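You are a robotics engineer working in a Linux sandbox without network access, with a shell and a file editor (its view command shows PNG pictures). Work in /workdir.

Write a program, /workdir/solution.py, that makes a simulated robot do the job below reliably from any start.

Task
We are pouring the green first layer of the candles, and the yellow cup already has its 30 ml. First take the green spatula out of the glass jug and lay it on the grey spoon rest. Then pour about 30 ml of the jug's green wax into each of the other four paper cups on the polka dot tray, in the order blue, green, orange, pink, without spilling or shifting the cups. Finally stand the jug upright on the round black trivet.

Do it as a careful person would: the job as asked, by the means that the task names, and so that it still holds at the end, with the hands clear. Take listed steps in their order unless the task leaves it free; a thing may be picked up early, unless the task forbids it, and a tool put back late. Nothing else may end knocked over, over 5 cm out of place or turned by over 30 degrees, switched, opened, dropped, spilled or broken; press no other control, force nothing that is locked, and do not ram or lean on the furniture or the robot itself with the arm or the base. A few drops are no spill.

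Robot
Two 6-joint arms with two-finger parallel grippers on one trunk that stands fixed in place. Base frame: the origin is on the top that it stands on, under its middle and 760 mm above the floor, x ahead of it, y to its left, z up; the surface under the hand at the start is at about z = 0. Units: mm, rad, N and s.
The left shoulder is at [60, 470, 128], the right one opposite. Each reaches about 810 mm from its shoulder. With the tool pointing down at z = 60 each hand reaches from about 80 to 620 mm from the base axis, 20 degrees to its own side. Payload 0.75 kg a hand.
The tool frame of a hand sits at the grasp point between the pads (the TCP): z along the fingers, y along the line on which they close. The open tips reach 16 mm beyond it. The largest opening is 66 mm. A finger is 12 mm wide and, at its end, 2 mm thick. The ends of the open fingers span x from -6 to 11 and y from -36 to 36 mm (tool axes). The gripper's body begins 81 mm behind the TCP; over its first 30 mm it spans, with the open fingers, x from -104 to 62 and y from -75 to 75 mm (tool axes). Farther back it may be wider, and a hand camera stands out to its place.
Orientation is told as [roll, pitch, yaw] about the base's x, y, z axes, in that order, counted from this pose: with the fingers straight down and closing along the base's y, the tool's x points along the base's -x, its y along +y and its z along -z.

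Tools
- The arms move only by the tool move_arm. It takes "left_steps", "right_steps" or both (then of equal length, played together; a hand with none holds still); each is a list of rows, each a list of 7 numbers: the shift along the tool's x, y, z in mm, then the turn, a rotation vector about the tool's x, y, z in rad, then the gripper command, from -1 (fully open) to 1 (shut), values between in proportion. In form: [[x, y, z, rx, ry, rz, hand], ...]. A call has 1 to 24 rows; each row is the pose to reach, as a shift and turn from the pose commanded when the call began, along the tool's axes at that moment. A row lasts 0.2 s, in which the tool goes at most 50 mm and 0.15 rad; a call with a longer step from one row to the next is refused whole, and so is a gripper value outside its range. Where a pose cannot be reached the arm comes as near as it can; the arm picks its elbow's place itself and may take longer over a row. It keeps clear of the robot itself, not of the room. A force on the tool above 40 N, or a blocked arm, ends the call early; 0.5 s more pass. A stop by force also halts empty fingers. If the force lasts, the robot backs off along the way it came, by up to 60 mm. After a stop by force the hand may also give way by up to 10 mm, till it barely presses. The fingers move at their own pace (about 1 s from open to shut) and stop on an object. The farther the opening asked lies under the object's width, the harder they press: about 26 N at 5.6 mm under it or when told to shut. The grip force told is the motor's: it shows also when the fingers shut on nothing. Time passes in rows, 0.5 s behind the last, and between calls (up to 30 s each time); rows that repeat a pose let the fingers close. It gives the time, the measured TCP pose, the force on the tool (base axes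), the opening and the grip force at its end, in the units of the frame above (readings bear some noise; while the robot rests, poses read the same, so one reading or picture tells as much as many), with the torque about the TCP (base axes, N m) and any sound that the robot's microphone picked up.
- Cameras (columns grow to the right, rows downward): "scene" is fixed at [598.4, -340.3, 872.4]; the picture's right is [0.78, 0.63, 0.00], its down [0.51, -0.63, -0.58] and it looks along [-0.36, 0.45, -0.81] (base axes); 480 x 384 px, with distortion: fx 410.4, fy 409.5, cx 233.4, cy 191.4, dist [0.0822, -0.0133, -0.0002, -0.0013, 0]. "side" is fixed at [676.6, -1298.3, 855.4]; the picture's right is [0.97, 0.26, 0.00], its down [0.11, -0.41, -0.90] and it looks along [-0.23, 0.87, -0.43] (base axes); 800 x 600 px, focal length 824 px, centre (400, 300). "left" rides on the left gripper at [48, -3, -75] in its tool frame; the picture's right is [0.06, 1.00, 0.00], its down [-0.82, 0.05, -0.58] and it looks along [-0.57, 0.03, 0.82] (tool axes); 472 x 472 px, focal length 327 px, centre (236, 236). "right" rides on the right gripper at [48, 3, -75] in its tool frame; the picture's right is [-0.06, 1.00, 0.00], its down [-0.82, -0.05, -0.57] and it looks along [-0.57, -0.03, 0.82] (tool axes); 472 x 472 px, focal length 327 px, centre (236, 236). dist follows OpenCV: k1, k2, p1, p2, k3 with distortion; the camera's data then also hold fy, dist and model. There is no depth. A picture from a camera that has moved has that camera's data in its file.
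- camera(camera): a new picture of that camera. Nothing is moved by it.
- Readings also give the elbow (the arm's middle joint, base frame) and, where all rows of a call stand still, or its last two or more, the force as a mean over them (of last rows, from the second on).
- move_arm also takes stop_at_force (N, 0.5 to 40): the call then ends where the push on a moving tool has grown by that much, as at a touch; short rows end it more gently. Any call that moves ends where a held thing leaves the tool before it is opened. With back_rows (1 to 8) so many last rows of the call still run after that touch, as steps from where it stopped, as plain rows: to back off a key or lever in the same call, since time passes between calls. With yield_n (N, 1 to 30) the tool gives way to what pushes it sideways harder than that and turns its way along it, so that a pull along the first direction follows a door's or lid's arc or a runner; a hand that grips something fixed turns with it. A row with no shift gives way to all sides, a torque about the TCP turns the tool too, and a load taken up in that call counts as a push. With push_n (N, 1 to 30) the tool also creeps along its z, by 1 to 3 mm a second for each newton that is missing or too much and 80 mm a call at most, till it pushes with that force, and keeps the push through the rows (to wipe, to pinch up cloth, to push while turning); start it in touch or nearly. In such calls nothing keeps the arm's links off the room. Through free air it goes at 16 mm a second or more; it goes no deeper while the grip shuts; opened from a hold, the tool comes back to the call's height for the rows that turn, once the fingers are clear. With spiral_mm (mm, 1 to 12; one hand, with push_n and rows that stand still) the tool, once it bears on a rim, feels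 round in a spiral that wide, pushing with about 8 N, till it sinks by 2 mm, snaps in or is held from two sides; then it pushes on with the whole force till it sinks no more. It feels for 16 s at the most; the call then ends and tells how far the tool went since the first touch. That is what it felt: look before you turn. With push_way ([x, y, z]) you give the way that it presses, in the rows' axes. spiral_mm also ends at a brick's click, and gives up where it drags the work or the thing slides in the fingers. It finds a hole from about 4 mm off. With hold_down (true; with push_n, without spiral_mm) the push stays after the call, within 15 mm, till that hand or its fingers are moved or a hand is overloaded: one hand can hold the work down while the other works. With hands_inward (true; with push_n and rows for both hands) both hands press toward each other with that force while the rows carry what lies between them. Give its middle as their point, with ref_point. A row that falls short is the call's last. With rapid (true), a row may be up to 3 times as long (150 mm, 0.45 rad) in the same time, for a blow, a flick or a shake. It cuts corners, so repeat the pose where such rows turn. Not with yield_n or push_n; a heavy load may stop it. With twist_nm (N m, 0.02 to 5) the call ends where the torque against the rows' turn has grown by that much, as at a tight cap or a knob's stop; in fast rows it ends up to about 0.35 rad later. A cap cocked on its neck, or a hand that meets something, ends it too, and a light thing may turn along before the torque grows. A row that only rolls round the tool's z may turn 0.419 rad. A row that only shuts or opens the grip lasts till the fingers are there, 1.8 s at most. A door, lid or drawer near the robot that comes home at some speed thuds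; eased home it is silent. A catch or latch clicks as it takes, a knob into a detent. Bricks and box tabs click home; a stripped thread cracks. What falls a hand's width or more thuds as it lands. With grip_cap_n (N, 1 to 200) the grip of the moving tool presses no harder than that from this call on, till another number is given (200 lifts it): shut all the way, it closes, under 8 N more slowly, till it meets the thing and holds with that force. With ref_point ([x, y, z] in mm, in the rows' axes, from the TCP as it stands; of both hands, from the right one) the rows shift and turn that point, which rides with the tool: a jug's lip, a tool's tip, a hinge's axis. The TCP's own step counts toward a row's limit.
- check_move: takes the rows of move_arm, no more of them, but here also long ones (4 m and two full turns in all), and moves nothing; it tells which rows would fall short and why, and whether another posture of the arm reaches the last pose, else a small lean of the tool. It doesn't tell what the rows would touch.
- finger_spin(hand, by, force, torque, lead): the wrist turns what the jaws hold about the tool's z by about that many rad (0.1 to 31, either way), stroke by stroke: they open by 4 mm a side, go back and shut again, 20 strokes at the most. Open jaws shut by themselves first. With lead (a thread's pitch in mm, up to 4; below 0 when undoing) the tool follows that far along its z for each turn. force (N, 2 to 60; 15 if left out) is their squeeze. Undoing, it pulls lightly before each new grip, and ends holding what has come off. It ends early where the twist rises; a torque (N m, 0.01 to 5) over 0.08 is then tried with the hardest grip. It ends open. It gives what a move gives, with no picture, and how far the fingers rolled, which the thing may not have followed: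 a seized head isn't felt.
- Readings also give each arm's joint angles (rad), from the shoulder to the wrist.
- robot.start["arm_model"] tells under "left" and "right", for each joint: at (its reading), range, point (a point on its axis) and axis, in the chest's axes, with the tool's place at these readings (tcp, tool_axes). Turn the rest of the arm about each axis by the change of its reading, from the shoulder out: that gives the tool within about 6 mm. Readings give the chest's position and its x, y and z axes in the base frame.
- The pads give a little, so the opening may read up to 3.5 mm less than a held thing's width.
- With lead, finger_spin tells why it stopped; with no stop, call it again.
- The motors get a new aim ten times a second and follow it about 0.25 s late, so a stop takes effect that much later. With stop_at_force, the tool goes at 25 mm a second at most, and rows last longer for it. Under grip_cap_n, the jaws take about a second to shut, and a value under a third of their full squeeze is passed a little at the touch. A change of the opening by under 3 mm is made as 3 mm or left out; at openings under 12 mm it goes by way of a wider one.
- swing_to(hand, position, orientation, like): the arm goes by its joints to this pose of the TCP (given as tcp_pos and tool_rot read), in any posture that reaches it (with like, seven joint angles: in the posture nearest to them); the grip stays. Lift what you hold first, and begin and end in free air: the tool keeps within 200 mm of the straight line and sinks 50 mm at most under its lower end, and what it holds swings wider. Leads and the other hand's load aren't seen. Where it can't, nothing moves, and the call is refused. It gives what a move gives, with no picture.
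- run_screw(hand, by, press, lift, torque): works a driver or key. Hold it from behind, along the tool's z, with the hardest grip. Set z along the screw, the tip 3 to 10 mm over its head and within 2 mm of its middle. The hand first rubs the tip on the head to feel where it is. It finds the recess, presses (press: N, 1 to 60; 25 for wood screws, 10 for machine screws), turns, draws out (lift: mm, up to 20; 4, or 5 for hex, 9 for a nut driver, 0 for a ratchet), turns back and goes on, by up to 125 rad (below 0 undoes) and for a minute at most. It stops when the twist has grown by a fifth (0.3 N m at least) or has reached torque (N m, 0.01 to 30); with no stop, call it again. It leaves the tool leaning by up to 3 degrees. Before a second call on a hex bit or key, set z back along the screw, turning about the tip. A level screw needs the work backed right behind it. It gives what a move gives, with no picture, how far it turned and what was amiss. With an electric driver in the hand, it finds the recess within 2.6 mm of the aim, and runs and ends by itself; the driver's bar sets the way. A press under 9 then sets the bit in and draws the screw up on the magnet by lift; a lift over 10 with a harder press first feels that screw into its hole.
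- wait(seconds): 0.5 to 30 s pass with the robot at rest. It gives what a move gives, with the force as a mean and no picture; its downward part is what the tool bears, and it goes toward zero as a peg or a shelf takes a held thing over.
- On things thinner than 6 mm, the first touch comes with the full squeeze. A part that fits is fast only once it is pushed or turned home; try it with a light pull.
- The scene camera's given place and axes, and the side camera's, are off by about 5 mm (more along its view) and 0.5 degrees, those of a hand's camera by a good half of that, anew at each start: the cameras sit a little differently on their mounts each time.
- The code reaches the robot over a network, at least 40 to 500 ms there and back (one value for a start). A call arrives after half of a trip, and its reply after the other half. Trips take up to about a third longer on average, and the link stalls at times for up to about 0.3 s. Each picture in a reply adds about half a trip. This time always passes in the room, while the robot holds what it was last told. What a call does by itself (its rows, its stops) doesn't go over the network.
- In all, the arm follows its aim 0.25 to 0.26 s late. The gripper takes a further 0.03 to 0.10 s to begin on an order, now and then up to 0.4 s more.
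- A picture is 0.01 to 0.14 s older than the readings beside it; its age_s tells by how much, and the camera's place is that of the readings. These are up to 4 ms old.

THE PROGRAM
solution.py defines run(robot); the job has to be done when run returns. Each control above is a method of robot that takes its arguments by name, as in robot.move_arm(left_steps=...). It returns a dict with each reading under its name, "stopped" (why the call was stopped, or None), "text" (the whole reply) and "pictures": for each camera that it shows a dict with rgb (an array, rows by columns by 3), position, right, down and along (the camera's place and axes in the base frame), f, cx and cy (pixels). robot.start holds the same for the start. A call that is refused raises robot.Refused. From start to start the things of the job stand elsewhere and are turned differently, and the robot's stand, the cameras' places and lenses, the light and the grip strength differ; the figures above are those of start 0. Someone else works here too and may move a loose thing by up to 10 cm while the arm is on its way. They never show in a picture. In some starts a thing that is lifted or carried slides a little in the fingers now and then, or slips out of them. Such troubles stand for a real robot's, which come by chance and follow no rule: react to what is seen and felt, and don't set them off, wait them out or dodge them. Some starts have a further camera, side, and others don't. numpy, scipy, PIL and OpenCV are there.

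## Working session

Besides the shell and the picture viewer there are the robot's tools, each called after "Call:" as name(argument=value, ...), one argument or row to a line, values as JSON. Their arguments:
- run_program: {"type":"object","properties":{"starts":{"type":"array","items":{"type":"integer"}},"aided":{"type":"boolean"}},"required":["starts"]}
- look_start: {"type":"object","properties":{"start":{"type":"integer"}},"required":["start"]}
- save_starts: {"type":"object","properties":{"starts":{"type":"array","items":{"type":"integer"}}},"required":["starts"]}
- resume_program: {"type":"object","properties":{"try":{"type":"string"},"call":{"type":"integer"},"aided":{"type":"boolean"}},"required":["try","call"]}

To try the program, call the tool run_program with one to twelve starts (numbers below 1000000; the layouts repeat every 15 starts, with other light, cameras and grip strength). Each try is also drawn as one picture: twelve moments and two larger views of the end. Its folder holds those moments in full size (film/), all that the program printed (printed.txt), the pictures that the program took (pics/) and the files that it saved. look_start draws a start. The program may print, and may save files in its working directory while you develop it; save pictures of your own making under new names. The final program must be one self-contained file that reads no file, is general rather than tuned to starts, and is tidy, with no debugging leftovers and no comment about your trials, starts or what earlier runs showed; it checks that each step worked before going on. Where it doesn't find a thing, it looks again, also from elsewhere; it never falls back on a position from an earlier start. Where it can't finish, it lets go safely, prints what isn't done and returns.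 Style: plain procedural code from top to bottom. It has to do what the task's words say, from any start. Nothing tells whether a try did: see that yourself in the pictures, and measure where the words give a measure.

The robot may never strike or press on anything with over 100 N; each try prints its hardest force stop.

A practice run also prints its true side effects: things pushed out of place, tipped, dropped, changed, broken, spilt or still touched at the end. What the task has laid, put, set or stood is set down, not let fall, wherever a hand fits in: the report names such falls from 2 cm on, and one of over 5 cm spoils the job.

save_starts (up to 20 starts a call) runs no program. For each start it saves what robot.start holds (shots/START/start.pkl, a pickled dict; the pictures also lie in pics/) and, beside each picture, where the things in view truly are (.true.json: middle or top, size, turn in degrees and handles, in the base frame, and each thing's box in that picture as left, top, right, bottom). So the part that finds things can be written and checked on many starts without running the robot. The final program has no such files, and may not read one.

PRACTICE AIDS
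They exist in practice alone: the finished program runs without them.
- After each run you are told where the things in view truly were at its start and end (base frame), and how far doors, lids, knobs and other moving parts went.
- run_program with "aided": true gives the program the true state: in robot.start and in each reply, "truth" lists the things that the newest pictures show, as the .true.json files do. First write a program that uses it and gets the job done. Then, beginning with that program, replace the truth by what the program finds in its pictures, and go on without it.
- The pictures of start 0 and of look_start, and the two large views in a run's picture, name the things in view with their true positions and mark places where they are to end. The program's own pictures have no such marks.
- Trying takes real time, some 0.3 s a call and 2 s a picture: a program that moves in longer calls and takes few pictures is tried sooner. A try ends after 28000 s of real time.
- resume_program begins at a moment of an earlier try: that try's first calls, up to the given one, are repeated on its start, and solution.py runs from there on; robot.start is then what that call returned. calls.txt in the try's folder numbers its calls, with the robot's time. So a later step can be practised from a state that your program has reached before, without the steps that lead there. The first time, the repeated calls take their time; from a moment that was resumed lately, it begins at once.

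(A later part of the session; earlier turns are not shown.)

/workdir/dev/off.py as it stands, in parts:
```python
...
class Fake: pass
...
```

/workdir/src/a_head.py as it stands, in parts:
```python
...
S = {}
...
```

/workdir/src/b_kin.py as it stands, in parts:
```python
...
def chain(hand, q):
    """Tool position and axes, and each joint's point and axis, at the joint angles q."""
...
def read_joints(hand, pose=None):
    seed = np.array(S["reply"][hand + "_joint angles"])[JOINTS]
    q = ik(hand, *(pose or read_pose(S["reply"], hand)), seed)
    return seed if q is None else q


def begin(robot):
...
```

```bash
cd /workdir; cat src/f_spatula.py src/g_jug.py src/h_run.py; cat dev/z_dev.py dev/off.py dev/build.sh
```

```text
# ---------------------------------------------------------------- the spatula
# The spatula's frame has x toward the end of its handle. S["hold"] is the tool's pose in the held thing's frame.

def tool_for(p, R):
    return p + R @ S["hold"][0], R @ S["hold"][1]


def held_pose(tool):
    R = tool[1] @ S["hold"][1].T
    return tool[0] - R @ S["hold"][0], R


def note_hold(p, R):
    p_tool, R_tool = tool_now()
    S["hold"] = (p_tool - p) @ R, R.T @ R_tool


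def raised(p, height=FLYING_HEIGHT):
    return np.r_[p[:2], max(p[2], height)]


def back_off(distance, jaws):
    """Opens the left hand, draws it back along its fingers and lifts it."""
    S["holding"] = None
    set_jaws(jaws)
    p, R = fk("left", S["aim"]["left"])
    slide(p - distance * R[:, 2], pace=12)
    slide(raised(fk("left", S["aim"]["left"])[0], 250), trim=np.zeros(6))


def spatula_in_jug():
    """The pose of the spatula that leans in the jug, or None."""
    jug, _, views = find("jug")
    views = views + look("left", jug + 110 * UP, 0, 50, 300)
    poses = [(jug + rot_z(yaw) @ [40, 0, 94], rot_z(yaw) @ rot_y(-57)) for yaw in range(0, 360, 3)]
    spine = np.outer(np.arange(-50, 100, 5), [1, 0, 0])
    green = [sum(sample(view["lime"], project(view, p + spine @ R.T)).mean() for view in views) for p, R in poses]
    p, R, share = fit(views, "lime", SPATULA_EDGE, *poses[np.argmax(green)], FREE, (14, 7, 4, 2.5))
    dbg("spatula in jug", p, R[:, 0] * 100, "share %.2f" % share)
    return (p, R) if share > 0.4 else None


def spatula_lying():
    p, R, views = find("spatula")
    return fit(views, "lime", SPATULA_EDGE, p + 10 * UP, R, FREE, (8, 4, 2.5))[:2]


def on_rest(lift=0):
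    """The pose in which the spatula is let go: its blade in the bowl, its handle just over the trough."""
    p, R = S["places"]["spoon rest"]
    return p + R @ [2, 0, 25.5 + lift], R @ rot_y(-9.5)


def take_spatula(p, R):
    """Grips the handle by its edges and lifts the spatula straight up. Tells whether it came along."""
    steep = R[2, 0] > 0.5
    for lean, flip in product((37, 25, 50, 10) if steep else (8, 0, 20), (0, 180)):
        axes = tool_axes(180, lean) @ rot_z(flip)
        S["hold"] = [72, 0, 0] - axes @ [2.5, 0, 9], axes
        p_tool, R_tool = tool_for(p, R)
        lowest = (p_tool + FINGERTIPS * [1, 0.5, 1] @ R_tool.T)[:, 2].min()
        p_tool = p_tool - R_tool[:, 2] * max(0, 1.5 - lowest)
        ready = p_tool - 70 * R_tool[:, 2]
        above = posture("left", raised(ready), R_tool)
        ends = [posture("left", p_tool, R_tool), posture("left", *tool_for(*on_rest())),
                posture("left", *tool_for(*on_rest(150)))]
        if min(slack("left", q) for q in ends + [above]) > 0.03:
            break
    else:
        raise Failed("the spatula is out of reach")
    travel("left", above)
    slide(ready)
    settle()
    p_now, R_now, share = fit([snap("left")], "lime", SPATULA_EDGE, p, R, FREE / 5, (10, 5, 3))
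    shift = p_now + R_now @ [72, 0, 0] - p - R @ [72, 0, 0]
    dbg("at spatula", lean, flip, shift, "share %.2f" % share)
    if share < 0.35 or np.linalg.norm(shift) > 8:
        slide(raised(ready))
        return False
    slide(p_tool - 15 * R_tool[:, 2], pace=15, jaws=44)
    settle()
    slide(p_tool, pace=8)
    settle(rounds=2)
    note_hold(p, R)
    set_jaws(0)
    dbg("gripped", opening(), tool_now()[0] - p_tool)
    S["holding"] = "spatula"
    blade = p - 105 * R[:, 0]
    if not (11 < opening() < 24 and slide(p_tool + (122 - blade[2]) * UP, pace=14) and opening() > 11):
        back_off(0, 44)
        return False
    S["reply"] = S["robot"].wait(seconds=3)
    return True


def lay_spatula():
    """Carries the spatula over the rest, sees how both lie, and lays it down."""
    for _ in range(4):
        slide(fk("left", S["aim"]["left"])[0] + UP * max(0, 165 - (held_pose(tool_now())[0][2] - 105 * held_pose(tool_now())[1][2, 0])))
        above = posture("left", *tool_for(*on_rest(160)))
        if above is None:
            raise Failed("the spoon rest is out of reach")
        play("left", joint_path("left", S["aim"]["left"], above, 28), trim=np.zeros(6))
        slide(*tool_for(*on_rest(60)))
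        settle()
        if opening() < 11:
            break
        views = look("right", on_rest(10)[0], -15, 48, 400)
        if not still_there("spoon rest", views, 10):
            slide(*tool_for(*on_rest(160)))
            find("spoon rest", "right", spatula_balls())
            continue
        p, R = held_pose(tool_now())
        p_seen, R_seen, share = fit(views + [snap("scene")], "lime", SPATULA_EDGE, p, R, FREE, (12, 6, 3, 2))
        dbg("spatula in hand", p_seen - p, np.degrees(rotvec(R.T @ R_seen)), "share %.2f" % share)
        slide(*tool_for(*on_rest(14)), pace=12)
        settle()
        slide(*tool_for(*on_rest()), pace=5)
        settle(rounds=1, within=2)
        dbg("down", tool_now()[0] - tool_for(*on_rest())[0])
        break
    else:
        raise Failed("the spoon rest was not seen clearly")
    back_off(50, 27)
    S["places"]["spatula"] = on_rest()
    travel("right", PARK)


def spatula_balls():
    p, R = held_pose(tool_now())
    return np.array([[*(p + x * R[:, 0]), 30] for x in (-85, -40, 0, 40)])


def spatula_on_rest():
    """Whether blade and handle both lie low inside the rest's outline."""
    p_rest, R_rest = S["places"]["spoon rest"]
    views = [view for manner in SHAPES["spatula"][5] for view in look("left", p_rest + 15 * UP, *manner)]
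    p_rest, R_rest, score = search(views, "grey", REST_EDGE, p_rest, 120, range(0, 360, 2))[0]
    p, R, _ = search(views, "lime", SPATULA_EDGE, p_rest + 17 * UP, 120, range(0, 360, 3))[0]
    p, R, share = fit(views, "lime", SPATULA_EDGE, p, R @ rot_y(-5), FREE, (8, 4, 2.5))
    blade, handle = ((p + x * R[:, 0] - p_rest) @ R_rest for x in (-75, 75))
    dbg("on rest", blade, handle, "score %.2f share %.2f" % (score, share))
    return (share > 0.4 and abs(blade[0] + 70) < 28 and abs(blade[1]) < 25 and blade[2] < 25
            and abs(handle[1]) < 16 and handle[2] < 38)


def move_spatula():
    for _ in range(4):
        find("spoon rest")
        if take_spatula(*(spatula_in_jug() or spatula_lying())):
            lay_spatula()
            if spatula_on_rest():
                return
    raise Failed("the spatula does not lie on the spoon rest")


# ---------------------------------------------------------------- the jug

def jug_balls(p, R):
    return np.c_[JUG_BALLS[:, :3] @ R.T + p, JUG_BALLS[:, 3]]


def loaded_balls(q):
    """The left arm together with the jug in its hand."""
    return np.vstack([arm_balls("left", q), jug_balls(*held_pose(fk("left", q)))])


def cup_balls():
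    """The cups, and the room that their wicks may take."""
    return np.array([[p[0], p[1], z, r] for p in S["cups"].values() for z, r in ((40, 50), (110, 72))])


def jug_lowest(p, R):
    """The height of the lowest point of the jug's foot and spout."""
    return min(p[2] - 44 * np.hypot(R[2, 0], R[2, 1]), (p + R @ [52, 0, 70])[2], (p + R @ LIP)[2])


def pour_pose(cup, heading, tilt, lift=0):
    """The jug with its lip over the cup, tilted so far, and just above the wicks."""
    R = rot_z(heading) @ rot_y(tilt)
    p = cup - rot_z(heading) @ [10, 0, 0] - R @ LIP
    return p + UP * (WICK_TOP + 7 + lift - jug_lowest(p, R)), R


def tilt_of(R):
    return np.degrees(np.arctan2(-R[2, 0], R[2, 2]))


def carry_path(q0, q1):
    """A way by the joints on which the jug stays high and does not tilt further; None if there is none."""
    path = joint_path("left", q0, q1, 26)
    if len(path) > 24:
        path = [q0 + (q1 - q0) * u for u in eased(24)]
    poses = [held_pose(fk("left", q)) for q in path]
    leans = [np.degrees(np.arccos(min(R[2, 2], 1))) for _, R in poses]
    if max(leans) < max(leans[0] + 4, leans[-1] + 4, 22) and min(jug_lowest(*pose) for pose in poses) > WICK_TOP + 4:
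        return path
    return None


def take_jug():
    """Grips the jug's handle from the side, with one finger through it, and lifts the jug."""
    for _ in range(4):
        travel("right", PARK)
        p, R, views = find("jug")
        fill = np.median([wax_in(view, p, JUG_INSIDE) for view in views])
        S["onset"] = np.clip(49 - (fill - 170) / 9, 20, 55) if fill else 25
        dbg("fill", [wax_in(view, p, JUG_INSIDE) for view in views], S["onset"])
        for heading, lean in product((83, -83, 72, -72), (66, 58, 74)):
            axes = tool_axes(heading, lean)
            S["hold"] = HANDLE + 5 * axes[:, 2], axes
            p_tool, R_tool = tool_for(p, R)
            ready = p_tool - 48 * R_tool[:, 2]
            above = posture("left", raised(ready, 250), R_tool, -1)
            descent = None if above is None else line_path("left", above, ready)
            approach = descent and line_path("left", descent[-1], p_tool)
            lift = approach and line_path("left", approach[-1], p_tool + (WICK_TOP + 25) * UP)
            if lift and clearance(arm_balls("left", approach[0]), cup_balls()) > 0:
                break
        else:
            raise Failed("the jug's handle is out of reach")
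        room = np.vstack([loaded_balls(q) for q in lift[::4] + [lift[-1]]] + [arm_balls("left", above)])
        travel("left", above, 22)
        play("left", descent)
        settle()
        views = look("right", p + 110 * UP, 0, 50, 330, room)
        if not still_there("jug", views, 7):
            slide(raised(ready, 250))
            continue
        slide(p_tool - 14 * R_tool[:, 2], pace=8)
        settle()
        slide(p_tool, pace=5)
        settle(rounds=2)
        set_jaws(0)
        dbg("gripped", heading, lean, opening(), tool_now()[0] - p_tool)
        snap("left"), snap("right")
        if 6 < opening() < 14:
            S["holding"] = "jug"
            S["hold"] = HANDLE + rot_y(-GIVE) @ (5 * axes[:, 2]), rot_y(-GIVE) @ axes
            slide(*tool_for(p + 25 * UP, R), pace=5)
            settle()
            dbg_jug(snap("right"))
            if opening() > 6 and slide(*tool_for(p + (WICK_TOP + 25) * UP, R), pace=16) and opening() > 6:
                return
        back_off(48, 22)
    raise Failed("the jug could not be taken")


def plan_pour(cup):
    """The best heading of the jug at this cup, with the way there and the posture of the watching arm."""
    tilts = np.linspace(max(S["onset"] - 22, 0), S["onset"] + 16, 8)
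    plans = []
    for heading in range(-180, 180, 5):
        hover = posture("left", *tool_for(*pour_pose(cup, heading, tilts[0], 15)), -1)
        way = None if hover is None else carry_path(S["aim"]["left"], hover)
        path = way and pose_path("left", [tool_for(*pour_pose(cup, heading, tilt)) for tilt in tilts], hover)
        if path:
            plans.append((min(slack("left", q) for q in path + [hover]), heading, way, path))
    for margin, heading, way, path in sorted(plans, key=lambda plan: -plan[0]):
        room = np.vstack([loaded_balls(q) for q in (way[-1], path[3], path[-1])])
        if clearance(room, TRUNK) < 10:
            continue
        for distance, turn, slope in product((320, 350), (50, 60, 70, 40, 85, 100, -50, -70), (61, 57)):
            watch = view_posture("right", cup + CUP_TOP * UP, heading + 180 + turn, slope, distance)
            if slack("right", watch) > 0.03 and free_way("right", PARK, watch, room):
                dbg("plan", heading, "slack %.2f" % margin, distance, turn, slope, len(plans))
                return heading, tilts[0], way, watch
    raise Failed("there is no way to hold the jug over the cup")


def tilt_to(cup, heading, start, end, rows, lift=0):
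    poses = [tool_for(*pour_pose(cup, heading, start + (end - start) * u, lift * u)) for u in eased(rows)]
    path = pose_path("left", poses, S["aim"]["left"])
    if not (path and play("left", path) and opening() > 6):
        raise Failed("the jug could not be tilted")


def see_cup(name, view):
    """The cup's place in the watching camera's view, or None if it is not where it was."""
    p, _, share = fit([view], "white", CUP_RIM, S["cups"][name], np.eye(3), LEVEL + [0, 0, 3, 0, 0, 0], (6, 3, 2))
    return p if share > 0.5 else None


def wax_shows(view, p):
    mouth = np.vstack([ring(r, CUP_TOP, count=6 * r)[:, 0] for r in range(1, 33)]) + p
    hue, saturation, value = colour_at(view, mouth)
    return np.mean((angle_gap(hue, 145) < 30) & (saturation > 0.35)) > 0.01


def pour(name):
    cup = S["cups"][name]
    travel("right", PARK)
    heading, rest_tilt, way, watch = plan_pour(cup)
    play("left", way)
    travel("right", watch)
    settle()
    view = snap("right")
    dbg_jug(view)
    seen = see_cup(name, view)
    dbg("cup", name, seen - cup)
    tilt = S["onset"] - 6
    tilt_to(cup, heading, rest_tilt, tilt, 8)
    settle()
    dbg_jug(snap("right"))
    amount = 0
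    while tilt < 100:
        view = snap("right")
        seen = see_cup(name, view)
        amount = wax_in(view, seen, CUP_INSIDE)
        shows = wax_shows(view, seen)
        dbg("  t", S["reply"]["t"], "tilt", tilt, tilt_of(held_pose(tool_now())[1]), "ml", amount, shows, (held_pose(tool_now())[0] + held_pose(tool_now())[1] @ LIP - cup) @ rot_z(heading))
        if amount > PORTION - 2.5:
            break
        step = 0.8 if not (shows or amount) else 0.4 if amount < 18 else 0.2
        tilt_to(cup, heading, tilt, tilt + step, 1)
        tilt += step
    dbg_jug(view)
    tilt_to(cup, heading, tilt, tilt - 9, 3)
    S["reply"] = S["robot"].wait(seconds=2)
    view = snap("right")
    dbg("poured", name, wax_in(view, see_cup(name, view), CUP_INSIDE))
    S["onset"] = tilt
    tilt_to(cup, heading, tilt - 9, tilt - 22, 5, 15)


def stand_jug():
    """Stands the jug on the trivet and draws the hand away."""
    travel("right", PARK)
    trivet = find("trivet", "right", loaded_balls(S["aim"]["left"]))[0] + TRIVET_TOP * UP
    plans = []
    for heading in range(-180, 180, 5):
        p_tool, R_tool = tool_for(trivet, rot_z(heading))
        hover = posture("left", p_tool + (WICK_TOP + 10) * UP, R_tool, -1)
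        way = None if hover is None else carry_path(S["aim"]["left"], hover)
        descent = way and line_path("left", hover, p_tool)
        away = descent and line_path("left", descent[-1], p_tool - 48 * R_tool[:, 2])
        if away and min(clearance(loaded_balls(descent[-1]), cup_balls()), clearance(arm_balls("left", away[-1]), cup_balls())) > 0:
            plans.append((min(slack("left", q) for q in descent + away), heading, way, descent))
    if not plans:
        raise Failed("the trivet is out of reach")
    margin, heading, way, descent = max(plans, key=lambda plan: plan[0])
    dbg("stand", heading, "slack %.2f" % margin, len(plans))
    travel("right", PARK)
    play("left", way)
    R = rot_z(heading)
    slide(*tool_for(trivet + 45 * UP, R), pace=16)
    settle()
    views = look("right", trivet + 70 * UP, 0, 45, 380, np.vstack([loaded_balls(q) for q in descent[::4]]))
    dbg_jug(views[0])
    slide(*tool_for(trivet + 14 * UP, R), pace=8)
    settle()
    for depth in (8, 4, 0, -3, -6):
        slide(*tool_for(trivet + depth * UP, R), pace=4)
        dbg("  down", depth, held_pose(tool_now())[0] - trivet, tilt_of(held_pose(tool_now())[1]))
        dbg_jug(snap("right"))
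    back_off(48, 22)
    dbg_jug(snap("right"))
    views = [snap("right")]
    dbg("end", fit(views, "light", JUG_RIM, trivet, R, FREE))
    travel("right", PARK)
    p, R, views = trivet, R, [v for m in SHAPES["jug"][5] for v in look("left", trivet + 90 * UP, *m)]
    p, R, share = fit(views, "light", JUG_RIM, trivet, R, widths=(10, 5, 3, 2))
    dbg("fill", p, share, [wax_in(view, p, JUG_INSIDE) for view in views])


# ---------------------------------------------------------------- the job

def run(robot):
    begin(robot)
    survey()
    move_spatula()
    take_jug()
    for name in ORDER:
        pour(name)
    stand_jug()


# ---- development harness
import pickle, os, traceback, time, zlib
def _fmt(a):
    if isinstance(a,np.ndarray): return np.array2string(a,precision=1,suppress_small=True,max_line_width=300).replace('\n','')
    if isinstance(a,(float,np.floating)): return '%.1f'%a
    if isinstance(a,dict): return ' '.join(f'{k}:{_fmt(v)}' for k,v in a.items())
    if isinstance(a,(list,tuple)): return '('+' '.join(_fmt(v) for v in a)+')'
    return str(a)
_OUT=[]
def dbg(*a):
    _OUT.append('[%d] '%S['robot'].n+' '.join(_fmt(v) for v in a))
    if globals().get('ECHO'): print(_OUT[-1])
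def dbg_jug(view):
    p,R=held_pose(tool_now()); t=[x for x in S['robot'].truth if 'jug' in x['name']]
    S['robot'].marks.append((S['robot'].n,p,R,dict(S['error']),S['hold']))
    dbg('    jug model',p+R@[-19,0,49],bearing(-np.cross(UP,R[:,1])),tilt_of(R),np.degrees(np.arcsin(R[2,1])),'w',opening(),'truth',[(x['centre'],x['yaw'],x['tilt']) for x in t])
class _Log:
    def __init__(s,robot,old=None,upto=0):
        s.r=robot; s.old=old; s.upto=upto; s.n=0; s.marks=[]; s.truth=[]
        s.start=old[0][2] if old else robot.start; s.log=[('start',{},dict(s.start))]
        s.Refused=robot.Refused if robot else type('Refused',(Exception,),{})
    def __getattr__(s,name):
        def call(**kw):
            s.n+=1
            if s.n<=s.upto:
                if s.n>=len(s.old): raise SystemExit('log ended')
                nm,k,rep=s.old[s.n]
                if nm!=name or k.get('camera')!=kw.get('camera') or (name=='move_arm' and set(k)!=set(kw)): raise SystemExit(f'replay differs at {s.n}: {nm} {list(k)} vs {name} {list(kw)}')
                if isinstance(rep,str): s.log.append((name,kw,rep)); raise s.Refused(rep)
            else:
                try: rep=dict(getattr(s.r,name)(**kw))
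                except s.Refused as e: s.log.append((name,kw,str(e))); dbg('REFUSED',name,e); raise
            s.log.append((name,kw,rep)); s.truth=rep.get('truth') or s.truth
            if name!='camera':
                odd=[l for l in rep['text'].split('\n') if not l.startswith(('t:','left_','right_','chest','left joints allow','right joints allow'))]
                if odd or rep['stopped']: dbg('!!',name,rep['stopped'],odd)
            return rep
        return call
_run=run
def run(robot):
    old=pickle.load(open(RESUME[0],'rb')) if RESUME else None
    L=_Log(robot,old,RESUME[1] if RESUME else 0); t=time.process_time()
    try: _run(L)
    except Exception: _OUT.append(traceback.format_exc()); print(_OUT[-1][-400:])
    finally:
        _OUT.append('cpu %.0f robot %.0f calls %d'%(time.process_time()-t,S['reply']['t'],L.n))
        open('dbg.txt','w').write('\n'.join(_OUT)+'\n'); pickle.dump(L.log,open('log.pkl','wb')); pickle.dump(L.marks,open('marks.pkl','wb'))
# offline helpers
import sys,pickle,json,glob,time
for f in sorted(glob.glob('/workdir/src/[a-y]_*.py')): exec(compile(open(f).read(),f,'exec'))
np.set_printoptions(linewidth=200,suppress=True,precision=1)
class Fake: pass
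def load_survey(s,run='008'):
    r=Fake(); r.start=pickle.load(open(f'/workdir/shots/{s}/start.pkl','rb')); begin(r); V=[]
    for tag,rep,c in pickle.load(open(f'/workdir/runs/{run}_start{s}/log.pkl','rb')):
        if tag=='move': S['reply']=rep; continue
        n=list(rep['pictures'])[0]; V.append(make_view(n,rep['pictures'][n]))
    return V
def truth(s):
    return [t for f in glob.glob(f'/workdir/shots/{s}/pics/*.true.json') for t in json.load(open(f))['things']]
def true_cups(s):
    c=[np.array(x['centre'][:2]) for x in truth(s) if x['name']=='wicked paper cup']
    ref={'blue':(333,-59),'pink':(391,28),'yellow':(317,-149),'green':(227,-65),'orange':(280,60)}
    return {k:np.r_[min(c+[np.array(ref['yellow'])],key=lambda p:np.linalg.norm(p-v)),0] for k,v in ref.items()}
def big(v,s=1): return cv2.resize(np.uint8(v['rgb'][:,:,::-1]),None,fx=s,fy=s,interpolation=cv2.INTER_CUBIC)
def draw(im,uv,col,s=1):
    for u,v in uv.reshape(-1,2):
        if abs(u)<5000 and abs(v)<5000: cv2.circle(im,(int(round((u+.5)*s-.5)),int(round((v+.5)*s-.5))),0 if s<2 else 1,col,-1)
def tile(ims,cols):
    ims=list(ims); H=max(i.shape[0] for i in ims); W=max(i.shape[1] for i in ims)
    ims=[cv2.copyMakeBorder(i,0,H-i.shape[0],0,W-i.shape[1],0) for i in ims]
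    while len(ims)%cols: ims.append(np.zeros_like(ims[0]))
    return np.vstack([np.hstack(ims[k:k+cols]) for k in range(0,len(ims),cols)])
def rect(v,centre,yaw,z,hx,hy,step=0.5,ch='rgb'):
    x,y=np.meshgrid(np.arange(-hx,hx,step),np.arange(hy,-hy,-step)); P=np.dstack([x,y,np.full(x.shape,z)])@rot_z(yaw).T+[*centre,0]
    uv=project(v,P).astype(np.float32); im=cv2.remap(v[ch],uv[...,0],uv[...,1],cv2.INTER_CUBIC)
    return np.uint8(np.clip(im[...,::-1]*1.4,0,255)) if ch=='rgb' else im
def grid(im,hx,hy,step=0.5,d=20):
    for x in range(-(hx//d)*d,hx,d):
        for y in range(-(hy//d)*d,hy,d): cv2.circle(im,(int((x+hx)/step),int((hy-y)/step)),3 if x==y==0 else 1,(0,255,255),-1)
    return im
exec(open('/workdir/dev/z_dev.py').read()); ECHO=True
def replay(run_name,upto=10**6):
    old=pickle.load(open(f'/workdir/runs/{run_name}/log.pkl','rb')); L=_Log(None,old,upto)
    try: _run(L)
    except SystemExit as e: print(e)
    return L
#!/bin/bash
# build.sh [run call] : dev build ; build.sh final
cd /workdir
if [ "$1" = final ]; then cat src/[a-y]_*.py | grep -vE '^\s*dbg(_[a-z]+)?\(' > solution.py
else cat src/[a-y]_*.py dev/z_dev.py > solution.py
 if [ -n "$1" ]; then echo "RESUME=('/workdir/runs/$1/log.pkl',$2)" >> solution.py; else echo "RESUME=None" >> solution.py; fi
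fi
python -c "compile(open('solution.py').read(),'s','exec')" && wc -l solution.py
```

```bash
cd /workdir; cat runs/009_start7/dbg.txt; cat dev/forces.py dev/sim.py; ls runs/009_start7 runs/009_start7/film; tail -30 runs/009_start7/calls.txt
```

```text
[26] cups blue:[330.9 -58.7   0. ] green:[ 207.1 -100.2    0. ] orange:[281.7  49.5   0. ] pink:[388.6  27.4   0. ] yellow:[ 315.  -148.9    0. ] (right [-1.6  0.7  0.6] [ 1.5  0.1 -0.  -3.2 -0.2 -1.3]) (left [-0.2 -2.3  1.9] [ 0.6  0.2 -0.4 -1.2  0.5  0.4])
[31] find spoon rest [260. 264.   0.] [260. 270.   0.] 92.0 score 0.80
[31]   found [259.5 272.2   0. ] 89.9
[39] find jug [434. 156.   0.] [434. 156.   0.] -128.0 score 0.64
[39]   found [433.8 156.3   0. ] -131.8
[41] spatula in jug [445.6 195.9  94.8] [16.3 52.3 83.6] share 0.82
[46] at spatula 37 0 [0.4 0.2 2.8] share 0.97
[54] gripped 17.7 [0.1 0.7 1.4]
[65] still there spoon rest [-4.9 -8.2 -0. ] moved 9.6 share 0.68
[66] spatula in hand [-3.7  1.4 -6.9] [ 6.8 -1.4  0.7] share 0.97
[69] down [ 0.8 -0.6  0.7]
[78] on rest [-66.3   3.6  19.1] [83.7  4.2 17.6] score 0.76 share 0.99
[86] find jug [433.8 156.3   0. ] [433.8 156.3   0. ] -128.0 score 0.70
[86]   found [434.1 156.4   0. ] -131.2
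[86] fill (138.1 140.4 133.1) 52.5
[92] still there jug [-3.   1.2 -0. ] moved 7.6 share 0.50
[102] find jug [434.1 156.4   0. ] [434.1 156.4   0. ] -128.0 score 0.69
[102]   found [434.  156.3   0. ] -131.3
[102] fill (140.0 141.2 130.4) 52.3
[109] still there jug [-3.   0.8 -0. ] moved 5.6 share 0.54
[116] gripped 83 66 9.9 [ 1.7 -1.7  1.6]
[123]     jug model [446.7 171.   75.1] -131.7 -0.0 0.3 w 8.9 truth (((448.0 172.0 76.0) -132.0 2))
[125] plan -180 slack 0.23 320 50 57 4
[131]     jug model [436.2 -58.8 249.2] 179.9 30.1 -0.2 w 8.9 truth (((439.0 -59.0 250.0) 179.0 29))
[131] cup blue [-0.3  0.   0.2]
[132] !! move_arm stopped in row 4 (left hand): the force on the tool passed its limit at 40 N (the readings are from after the stop); the commanded pose is now the measured one (stops so far: 1, the hardest at 40 N stopped in row 4 (left hand): the force on the tool passed its limit at 40 N (the readings are from after the stop); the commanded pose is now the measured one)
Traceback (most recent call last):
  File "solution.py", line 1118, in run
    try: _run(L)
         ~~~~^^^
  File "solution.py", line 1072, in run
    pour(name)
    ~~~~^^^^^^
  File "solution.py", line 1000, in pour
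    tilt_to(cup, heading, rest_tilt, tilt, 8)
    ~~~~~~~^^^^^^^^^^^^^^^^^^^^^^^^^^^^^^^^^^
  File "solution.py", line 973, in tilt_to
    raise Failed("the jug could not be tilted")
<run_path>.Failed: the jug could not be tilted

cpu 14 robot 265 calls 132
import pickle,sys,numpy as np
L=pickle.load(open(f'/workdir/runs/{sys.argv[1]}/log.pkl','rb')); a,b=int(sys.argv[2]),int(sys.argv[3])
for i,(n,kw,r) in enumerate(L):
    if a<=i<=b and n!='camera' and not isinstance(r,str):
        h='right' if 'right_steps' in kw else 'left'
        print(i,n[:4],h[0],len(kw.get(h+'_steps',[])),r['t'],r[h+'_tcp_pos'],'F',r[h+'_contact_force'],round(np.linalg.norm(r[h+'_contact_force'])),np.round(np.delete(r[h+'_joint angles'],2),2).tolist(),r[h+'_gripper_width'])
# kinematic dry run of the planners
exec(open('/workdir/dev/off.py').read())
class Sim:
    Refused=type('Refused',(Exception,),{}); n=0; truth=[]; marks=[]
    def __init__(s): s.start=pickle.load(open('/workdir/shots/1/start.pkl','rb'))
r=Sim(); begin(r); S['cups']=true_cups(int(sys.argv[1]) if len(sys.argv)>1 else 1); S['onset']=49
axes=tool_axes(83,66); S["hold"] = HANDLE + rot_y(-GIVE) @ (5 * axes[:, 2]), rot_y(-GIVE) @ axes
S['aim']['left']=posture('left',*tool_for(np.array([435,157,180.]),rot_z(-132)),-1); print(S['aim']['left'],fk('right',PARK)[0],fk('left',PARK)[0])
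for n in ORDER:
    t=time.time(); h,tl,way,w=plan_pour(S['cups'][n]); S['aim']['left']=way[-1]; S['onset']+=4.5; print(n,len(way),way[-1],w,time.time()-t)
runs/009_start7:
calls.txt
dbg.txt
film
film.png
log.pkl
marks.pkl
pics
printed.txt
solution.py

runs/009_start7/film:
00_0s.png
01_14s.png
02_31s.png
03_53s.png
04_69s.png
05_86s.png
06_112s.png
07_132s.png
08_160s.png
09_195s.png
10_230s.png
11_265s.png
103 212.5 s swing_to
104 214.0 s move_arm
105 217.0 s move_arm
106 218.1 s move_arm
107 219.1 s move_arm
108 224.4 s move_arm
109 224.6 s camera
110 227.0 s move_arm
111 228.0 s move_arm
112 229.1 s move_arm
113 230.1 s move_arm
114 232.0 s move_arm
115 233.1 s move_arm
116 234.1 s move_arm
117 234.3 s camera
118 234.5 s camera
119 237.7 s move_arm
120 238.7 s move_arm
121 239.8 s move_arm
122 240.8 s move_arm
123 241.0 s camera
124 245.1 s move_arm
125 250.3 s move_arm
126 256.2 s move_arm
127 259.8 s move_arm
128 260.9 s move_arm
129 262.0 s move_arm
130 263.0 s move_arm
131 263.1 s camera
132 264.6 s move_arm
```

View /workdir/start0/pics/000_scene.png

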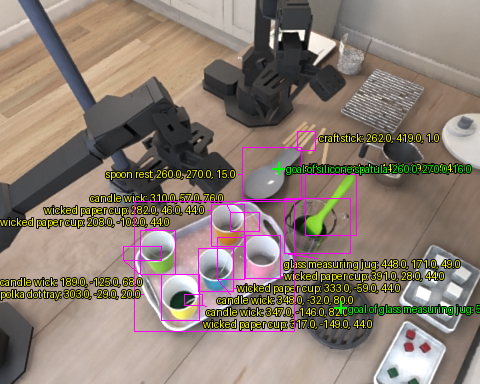

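```bash
cd /workdir; python dev/forces.py 009_start7 112 132; python - <<'E'
import pickle
L=pickle.load(open('/workdir/runs/009_start7/log.pkl','rb'))
print(L[132][2]['text']); print(L[132][1]); print(L[130][2]['text'])
E
```

```text
112 move l 2 229.1 [486.4, 229.5, 66.2] F [-12.5, 3.4, 3.6] 13 [0.33, 0.32, 2.22, -0.78, -0.67, 0.45] 22.4
113 move l 2 230.1 [487.6, 230.9, 66.3] F [-13.1, 4.5, 3.9] 14 [0.33, 0.32, 2.22, -0.79, -0.67, 0.46] 22.4
114 move l 6 232.0 [496.3, 223.5, 60.3] F [-12.1, 6.6, 3.2] 14 [0.34, 0.36, 2.18, -0.77, -0.66, 0.45] 22.4
115 move l 2 233.1 [496.0, 222.2, 60.2] F [-12.9, 6.8, 4.6] 15 [0.35, 0.36, 2.18, -0.77, -0.66, 0.45] 22.4
116 move l 1 234.1 [497.5, 220.3, 61.9] F [-4.3, 2.3, 5.5] 7 [0.36, 0.36, 2.17, -0.73, -0.66, 0.45] 9.9
119 move l 12 237.7 [492.4, 221.8, 60.6] F [-0.7, -0.6, -13.7] 14 [0.33, 0.35, 2.16, -0.89, -0.65, 0.64] 8.9
120 move l 2 238.7 [493.7, 221.3, 78.3] F [-0.9, -1.0, -15.0] 15 [0.33, 0.32, 2.16, -0.91, -0.65, 0.68] 8.9
121 move l 2 239.8 [495.1, 221.9, 83.6] F [-2.2, -1.9, -15.7] 16 [0.32, 0.31, 2.16, -0.92, -0.66, 0.69] 8.9
122 move l 2 240.8 [495.8, 221.5, 86.5] F [2.7, -1.5, -13.6] 14 [0.32, 0.31, 2.16, -0.91, -0.66, 0.68] 8.9
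124 move l 16 245.1 [490.8, 220.0, 238.7] F [1.9, -0.1, -13.8] 14 [0.32, -0.01, 1.98, -1.69, -0.53, 1.59] 8.9
125 move r 23 250.3 [326.4, -441.4, 324.3] F [12.4, 1.2, 8.6] 15 [0.05, -0.34, 1.6, 0.08, 1.75, 0.1] 65.9
126 move l 24 256.2 [484.5, -53.4, 313.2] F [-25.7, 21.4, -15.8] 37 [0.69, 0.75, 0.53, -2.27, -1.06, 1.74] 8.9
127 move r 15 259.8 [257.3, -153.4, 290.0] F [-6.9, -12.4, -9.7] 17 [1.0, -0.08, 1.47, 0.03, 1.54, 0.18] 65.9
128 move l 2 260.9 [488.4, -56.7, 301.3] F [-2.2, 2.0, -0.3] 3 [0.69, 0.77, 0.53, -2.27, -1.05, 1.74] 8.9
129 move l 2 262.0 [489.1, -60.0, 291.6] F [-13.9, 11.6, -7.6] 20 [0.7, 0.79, 0.53, -2.27, -1.05, 1.74] 8.9
130 move l 2 263.0 [489.2, -60.1, 291.6] F [-18.1, 17.0, -10.6] 27 [0.7, 0.79, 0.52, -2.27, -1.05, 1.74] 8.9
132 move l 8 264.6 [494.6, -64.8, 238.6] F [-23.7, 18.5, -12.4] 33 [0.7, 0.79, 0.68, -2.25, -0.96, 1.61] 8.9
t: 264.6
left_tcp_pos: [494.6, -64.8, 238.6]
left_tool_rot: [0.736, -0.916, -2.353]
left_contact_force: [-23.7, 18.5, -12.4]
left_moment: [-0.29, -0.33, 0.19]
left_gripper_width: 8.9
left_grip_force: 32.5
left_joint angles: [0.702, 0.787, 0.0, 0.679, -2.248, -0.962, 1.613]
left_elbow: [254.0, 304.9, 297.0]
right_tcp_pos: [257.7, -152.3, 291.0]
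right_tool_rot: [0.064, -0.202, 0.815]
right_contact_force: [1.6, 3.1, 4.7]
right_moment: [-0.28, 0.13, 0.0]
right_gripper_width: 65.9
right_grip_force: 0.0
right_joint angles: [1.0, -0.073, 0.0, 1.461, 0.026, 1.543, 0.18]
right_elbow: [79.9, -439.0, 431.9]
left joints allow a turn about the tool's z of: [4.712, -1.396]
chest position: [-0.1, -0.1, 128.1]
chest axes: [[1.0, 0.0, -0.0001], [0.0, 1.0, 0.0], [0.0001, 0.0, 1.0]]
stops so far: 1, the hardest at 40 N
stopped in row 4 (left hand): the force on the tool passed its limit at 40 N (the readings are from after the stop); the commanded pose is now the measured one
{'left_steps': [[11.631344413462568, -5.296620212315898, 5.543310705819481, -0.00704908227579963, 0.0020660961778800843, 0.00936735540266497, 1.0], [9.047914602107332, -5.575248739900589, 4.517480581119543, -0.0200472202170157, 0.0058577588862146176, 0.03768863519376647, 1.0], [5.473517589988538, -6.270784286884828, 3.1258052823085163, -0.03842492414410805, 0.011246184422715922, 0.07770763358044074, 1.0], [1.4972125066572157, -7.500851645296239, 1.6183593530066829, -0.05948981341231557, 0.017465366281024238, 0.12355396497071366, 1.0], [-2.3390988399319146, -9.189922345082879, 0.20869819473543189, -0.080548801674858, 0.0237320484646784, 0.16937125350027732, 1.0], [-5.562968432725774, -11.034684308177436, -0.9381288306815958, -0.09891179309772151, 0.02923948032038387, 0.20931745885611552, 1.0], [-7.770272849468422, -12.546320350256302, -1.70127342108639, -0.11189456006214162, 0.03315884349971006, 0.23756051787242308, 1.0], [-8.581432130185076, -13.17088379411295, -1.9888112840419785, -0.11680753137415392, 0.03470216181863939, 0.24827257343202366, 1.0]]}
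t: 263.0
left_tcp_pos: [489.2, -60.1, 291.6]
left_tool_rot: [0.763, -0.963, -2.374]
left_contact_force: [-18.1, 17.0, -10.6]
left_moment: [0.07, -0.04, -0.28]
left_gripper_width: 8.9
left_grip_force: 33.3
left_joint angles: [0.695, 0.787, 0.0, 0.525, -2.269, -1.051, 1.744]
left_elbow: [256.1, 307.0, 298.0]
right_tcp_pos: [257.6, -152.6, 290.7]
right_tool_rot: [0.063, -0.202, 0.815]
right_contact_force: [-5.8, -9.8, -6.7]
right_moment: [-0.16, 0.03, -0.06]
right_gripper_width: 65.9
right_grip_force: 0.1
right_joint angles: [1.0, -0.073, 0.0, 1.463, 0.026, 1.545, 0.18]
right_elbow: [79.9, -439.0, 431.9]
left joints allow a turn about the tool's z of: [4.712, -1.222]
chest position: [-0.1, -0.1, 128.1]
chest axes: [[1.0, 0.0, -0.0001], [0.0, 1.0, 0.0], [0.0001, 0.0, 1.0]]
```

View /workdir/runs/009_start7/film.png

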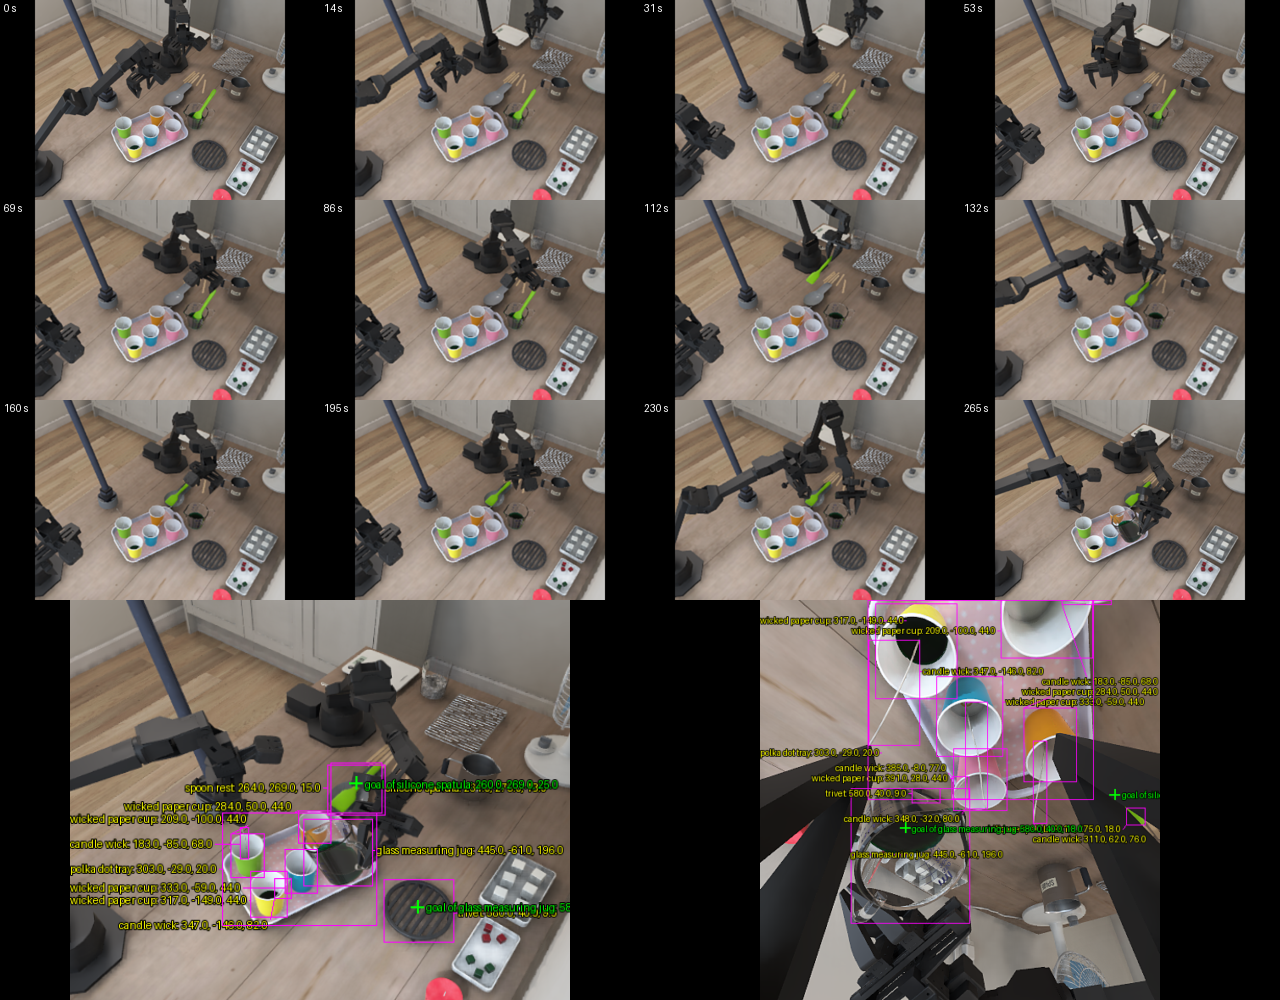

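```bash
cd /workdir; cat > dev/v1.py <<'E'
exec(open('/workdir/dev/off.py').read())
L=pickle.load(open('/workdir/runs/009_start7/log.pkl','rb'))
r=Fake(); r.start=L[0][2]; begin(r)
def jac(h,q):
    p,R,pts,ax=chain(h,q); return np.vstack([np.cross(ax,p-pts).T/1000,ax.T])
for i,(n,kw,rep) in enumerate(L):
    if n in('move_arm','wait') and i>95 and 'right_steps' not in kw:
        S['reply']=rep; q=read_joints('left'); J=jac('left',q)
        w=np.r_[rep['left_contact_force'],rep['left_moment']]
        print(i,np.round(q,2).tolist(),'tau',np.round(J.T@w,2).tolist(),'|F| %.0f'%np.linalg.norm(w[:3]))
print(S['arm']['left'])
E
python dev/v1.py
```

```text
96 [0.68, 0.47, 0.91, 0.02, 1.85, -0.02] tau [-0.01, -2.22, -4.12, 0.15, -2.39, -0.02] |F| 17
98 [0.68, 0.5, 0.86, -0.05, 1.84, -1.08] tau [0.27, 2.67, 6.51, 0.35, 4.99, -0.05] |F| 27
100 [0.69, 0.5, 0.89, 0.09, 1.82, 0.99] tau [-0.42, -1.05, -3.67, -0.13, -2.96, 0.0] |F| 16
101 [0.69, 0.5, 0.9, 0.1, 1.82, 1.06] tau [-0.48, -1.79, -5.52, 0.04, -4.17, -0.04] |F| 25
104 [0.28, -0.13, 2.08, -1.8, -0.52, 1.6] tau [-1.34, 2.1, -1.82, 0.43, 1.44, 0.1] |F| 13
105 [0.28, 0.23, 2.32, -0.85, -0.69, 0.48] tau [-0.17, -2.85, -3.23, 0.53, -0.77, -0.07] |F| 8
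106 [0.28, 0.23, 2.32, -0.84, -0.69, 0.48] tau [0.03, -1.45, -1.81, 0.38, -0.63, 0.07] |F| 4
107 [0.28, 0.23, 2.32, -0.85, -0.7, 0.48] tau [-0.08, -2.5, -3.27, 0.64, -0.71, 0.03] |F| 8
110 [0.32, 0.32, 2.24, -0.78, -0.69, 0.45] tau [0.16, -1.55, 2.27, -0.59, -0.56, -0.09] |F| 13
111 [0.33, 0.32, 2.23, -0.76, -0.67, 0.44] tau [0.36, -1.3, 2.78, -0.7, -0.45, -0.11] |F| 14
112 [0.33, 0.32, 2.22, -0.77, -0.67, 0.45] tau [1.62, -1.22, 2.76, -0.74, -0.78, 0.05] |F| 13
113 [0.33, 0.32, 2.22, -0.79, -0.67, 0.46] tau [1.27, -1.24, 3.03, -0.73, -0.66, 0.07] |F| 14
114 [0.34, 0.36, 2.18, -0.77, -0.66, 0.45] tau [0.27, -0.93, 3.12, -0.63, -0.36, -0.0] |F| 14
115 [0.35, 0.36, 2.18, -0.77, -0.66, 0.45] tau [0.48, -1.53, 2.96, -0.72, -0.56, -0.05] |F| 15
116 [0.35, 0.36, 2.18, -0.73, -0.66, 0.45] tau [0.17, -1.89, 0.25, 0.07, -0.53, 0.41] |F| 7
119 [0.33, 0.35, 2.16, -0.89, -0.65, 0.64] tau [0.37, 6.51, 4.45, -0.98, 2.14, -0.33] |F| 14
120 [0.33, 0.32, 2.16, -0.91, -0.65, 0.68] tau [0.42, 7.37, 5.27, -1.12, 2.59, -0.29] |F| 15
121 [0.32, 0.31, 2.16, -0.91, -0.66, 0.69] tau [1.06, 7.87, 5.95, -1.37, 2.71, -0.3] |F| 16
122 [0.32, 0.31, 2.16, -0.91, -0.67, 0.69] tau [-0.1, 6.65, 3.84, -0.96, 2.54, -0.41] |F| 14
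124 [0.32, -0.01, 1.97, -1.69, -0.53, 1.59] tau [-0.5, 6.75, 5.44, -1.43, 0.73, -0.27] |F| 14
126 [0.69, 0.75, 0.54, -2.27, -1.06, 1.74] tau [4.22, 3.77, 5.88, -0.77, -6.3, -0.23] |F| 37
128 [0.69, 0.77, 0.53, -2.27, -1.06, 1.74] tau [0.57, -0.28, 0.16, -0.26, -0.77, -0.34] |F| 3
129 [0.69, 0.78, 0.53, -2.27, -1.05, 1.74] tau [2.7, 2.13, 3.28, -0.48, -3.81, -0.25] |F| 20
130 [0.69, 0.79, 0.53, -2.27, -1.05, 1.74] tau [2.58, 3.05, 4.57, -0.7, -4.99, -0.16] |F| 27
132 [0.7, 0.79, 0.68, -2.25, -0.96, 1.61] tau [4.44, 4.64, 6.58, -1.07, -5.45, -0.19] |F| 33
{'at': array([ 0.9, -0. ,  1.4, -0. ,  1.8,  0.9]), 'range': array([[-3.1,  3.1],
       [-1.8,  1.2],
       [ 0. ,  3.1],
       [-3.1,  3.1],
       [-1.8,  2.2],
       [-3.1,  3.1]]), 'point': array([[ 60. , 469.9,  80.1],
       [ 60. , 469.9, 128.1],
       [ 89.7, 435.8, 430.6],
       [218.3, 288. , 470.9],
       [282.5, 214. , 491. ],
       [281.8, 214.8, 386.2]]), 'axis': array([[ 0. ,  0. , -1. ],
       [ 0.8,  0.7,  0. ],
       [ 0.8,  0.7,  0. ],
       [-0.6,  0.7, -0.2],
       [ 0.8,  0.7,  0. ],
       [ 0. , -0. ,  1. ]]), 'tcp': array([281.3, 215.6, 291.2]), 'axes': array([[-1.,  0., -0.],
       [ 0.,  1.,  0.],
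       [ 0.,  0., -1.]])}
```

```bash
cd /workdir; cat > dev/v1.py <<'E'
exec(open('/workdir/dev/off.py').read())
for run in ('009_start7','007_start7'):
  L=pickle.load(open(f'/workdir/runs/{run}/log.pkl','rb'))
  if run[:3]=='009':
    r=Fake(); r.start=L[0][2]; begin(r)
  for i,e in enumerate(L):
    rep=e[2] if run[:3]=='009' else e[1]
    if not isinstance(rep,dict) or 'left_contact_force' not in rep: continue
    if run[:3]=='009' and (e[0]=='camera' or 'right_steps' in e[1] or i<80): continue
    if run[:3]!='009' and i%4: continue
    S['reply']=rep; q=read_joints('left'); p,R,pts,ax=chain('left',q)
    J=np.cross(ax[:3],pts[4]-pts[:3]).T/1000
    w=np.r_[rep['left_contact_force'],rep['left_moment']]
    print(i,np.round(q,2).tolist(),'tau',np.round(J.T@w[:3],2).tolist(),'|F| %.0f'%np.linalg.norm(w[:3]), 'sv %.3f'%np.linalg.svd(J)[1][-1])
E
python dev/v1.py
```

```text
80 [0.68, 0.46, 0.91, 0.03, 1.86, -0.02] tau [-0.03, -1.3, 2.24] |F| 27 sv 0.094
82 [0.68, 0.5, 0.85, -0.05, 1.84, -1.08] tau [0.51, -1.59, 1.36] |F| 22 sv 0.087
84 [0.69, 0.5, 0.88, 0.09, 1.82, 0.99] tau [-0.21, 2.2, 1.23] |F| 4 sv 0.091
85 [0.69, 0.49, 0.89, 0.1, 1.82, 1.06] tau [-0.4, 1.69, -0.39] |F| 12 sv 0.091
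87 [0.29, -0.13, 2.08, -1.8, -0.52, 1.61] tau [0.67, 3.31, -1.52] |F| 16 sv 0.210
88 [0.29, -0.13, 2.08, -1.8, -0.52, 1.61] tau [0.39, 2.17, -1.55] |F| 12 sv 0.210
89 [0.28, 0.23, 2.32, -0.85, -0.69, 0.49] tau [0.16, -1.93, -2.17] |F| 8 sv 0.216
90 [0.28, 0.23, 2.32, -0.83, -0.69, 0.48] tau [-0.09, -1.67, -2.29] |F| 8 sv 0.216
93 [0.28, -0.13, 2.1, -1.78, -0.53, 1.58] tau [0.59, 2.64, 2.69] |F| 10 sv 0.211
95 [0.68, 0.47, 0.91, 0.02, 1.86, -0.02] tau [0.25, -1.69, 2.07] |F| 28 sv 0.095
96 [0.68, 0.47, 0.91, 0.02, 1.85, -0.02] tau [0.03, 0.17, -1.72] |F| 17 sv 0.095
98 [0.68, 0.5, 0.86, -0.05, 1.84, -1.08] tau [0.5, -2.31, 1.53] |F| 27 sv 0.088
100 [0.69, 0.5, 0.89, 0.09, 1.82, 0.99] tau [-0.15, 1.9, -0.72] |F| 16 sv 0.092
101 [0.69, 0.5, 0.9, 0.1, 1.82, 1.06] tau [-0.1, 2.36, -1.37] |F| 25 sv 0.093
103 [0.28, -0.13, 2.08, -1.79, -0.52, 1.59] tau [0.59, 2.62, -2.05] |F| 16 sv 0.210
104 [0.28, -0.13, 2.08, -1.8, -0.52, 1.6] tau [0.02, 2.94, -0.97] |F| 13 sv 0.210
105 [0.28, 0.23, 2.32, -0.85, -0.69, 0.48] tau [0.22, -1.78, -2.16] |F| 8 sv 0.216
106 [0.28, 0.23, 2.32, -0.84, -0.69, 0.48] tau [0.21, -0.77, -1.13] |F| 4 sv 0.216
107 [0.28, 0.23, 2.32, -0.85, -0.7, 0.48] tau [0.42, -1.49, -2.25] |F| 8 sv 0.216
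110 [0.32, 0.32, 2.24, -0.78, -0.69, 0.45] tau [-0.78, -1.57, 2.26] |F| 13 sv 0.216
111 [0.33, 0.32, 2.23, -0.76, -0.67, 0.44] tau [-0.68, -1.46, 2.62] |F| 14 sv 0.215
112 [0.33, 0.32, 2.22, -0.77, -0.67, 0.45] tau [0.29, -1.38, 2.6] |F| 13 sv 0.215
113 [0.33, 0.32, 2.22, -0.79, -0.67, 0.46] tau [-0.01, -1.5, 2.77] |F| 14 sv 0.215
114 [0.34, 0.36, 2.18, -0.77, -0.66, 0.45] tau [-0.71, -1.23, 2.82] |F| 14 sv 0.214
115 [0.35, 0.36, 2.18, -0.77, -0.66, 0.45] tau [-0.67, -1.7, 2.79] |F| 15 sv 0.214
116 [0.35, 0.36, 2.18, -0.73, -0.66, 0.45] tau [-0.22, -1.89, 0.26] |F| 7 sv 0.214
119 [0.33, 0.35, 2.16, -0.89, -0.65, 0.64] tau [0.27, 4.58, 2.52] |F| 14 sv 0.214
120 [0.33, 0.32, 2.16, -0.91, -0.65, 0.68] tau [0.41, 5.0, 2.89] |F| 15 sv 0.214
121 [0.32, 0.31, 2.16, -0.91, -0.66, 0.69] tau [0.84, 5.21, 3.28] |F| 16 sv 0.213
122 [0.32, 0.31, 2.16, -0.91, -0.67, 0.69] tau [0.19, 4.66, 1.84] |F| 14 sv 0.213
124 [0.32, -0.01, 1.97, -1.69, -0.53, 1.59] tau [-0.17, 4.93, 3.62] |F| 14 sv 0.204
126 [0.69, 0.75, 0.54, -2.27, -1.06, 1.74] tau [-0.08, -0.4, 1.71] |F| 37 sv 0.046
128 [0.69, 0.77, 0.53, -2.27, -1.06, 1.74] tau [-0.08, -0.59, -0.15] |F| 3 sv 0.045
129 [0.69, 0.78, 0.53, -2.27, -1.05, 1.74] tau [-0.01, -0.32, 0.83] |F| 20 sv 0.045
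130 [0.69, 0.79, 0.53, -2.27, -1.05, 1.74] tau [-0.81, -0.33, 1.19] |F| 27 sv 0.045
132 [0.7, 0.79, 0.68, -2.25, -0.96, 1.61] tau [0.65, 0.82, 2.77] |F| 33 sv 0.065
0 [0.4, -0.15, 1.88, 0.16, 1.09, -0.38] tau [0.13, -1.29, 2.42] |F| 14 sv 0.197
4 [0.34, 0.37, 2.18, -0.79, -0.68, 0.46] tau [-0.86, -1.48, 2.32] |F| 13 sv 0.214
20 [0.72, 0.55, 0.89, -2.28, -0.8, 1.56] tau [0.03, 0.17, 2.24] |F| 21 sv 0.091
24 [0.76, 0.52, 1.11, -2.19, -0.61, 1.28] tau [-0.71, 7.23, -0.06] |F| 30 sv 0.119
28 [0.78, 0.47, 1.16, -2.18, -0.53, 1.21] tau [-0.8, 7.33, 0.05] |F| 29 sv 0.125
40 [0.82, 0.4, 1.23, -2.2, -0.44, 1.1] tau [-1.11, 6.51, 0.77] |F| 21 sv 0.133
52 [0.84, 0.37, 1.26, -2.21, -0.39, 1.06] tau [-0.27, 6.74, 1.03] |F| 20 sv 0.137
```

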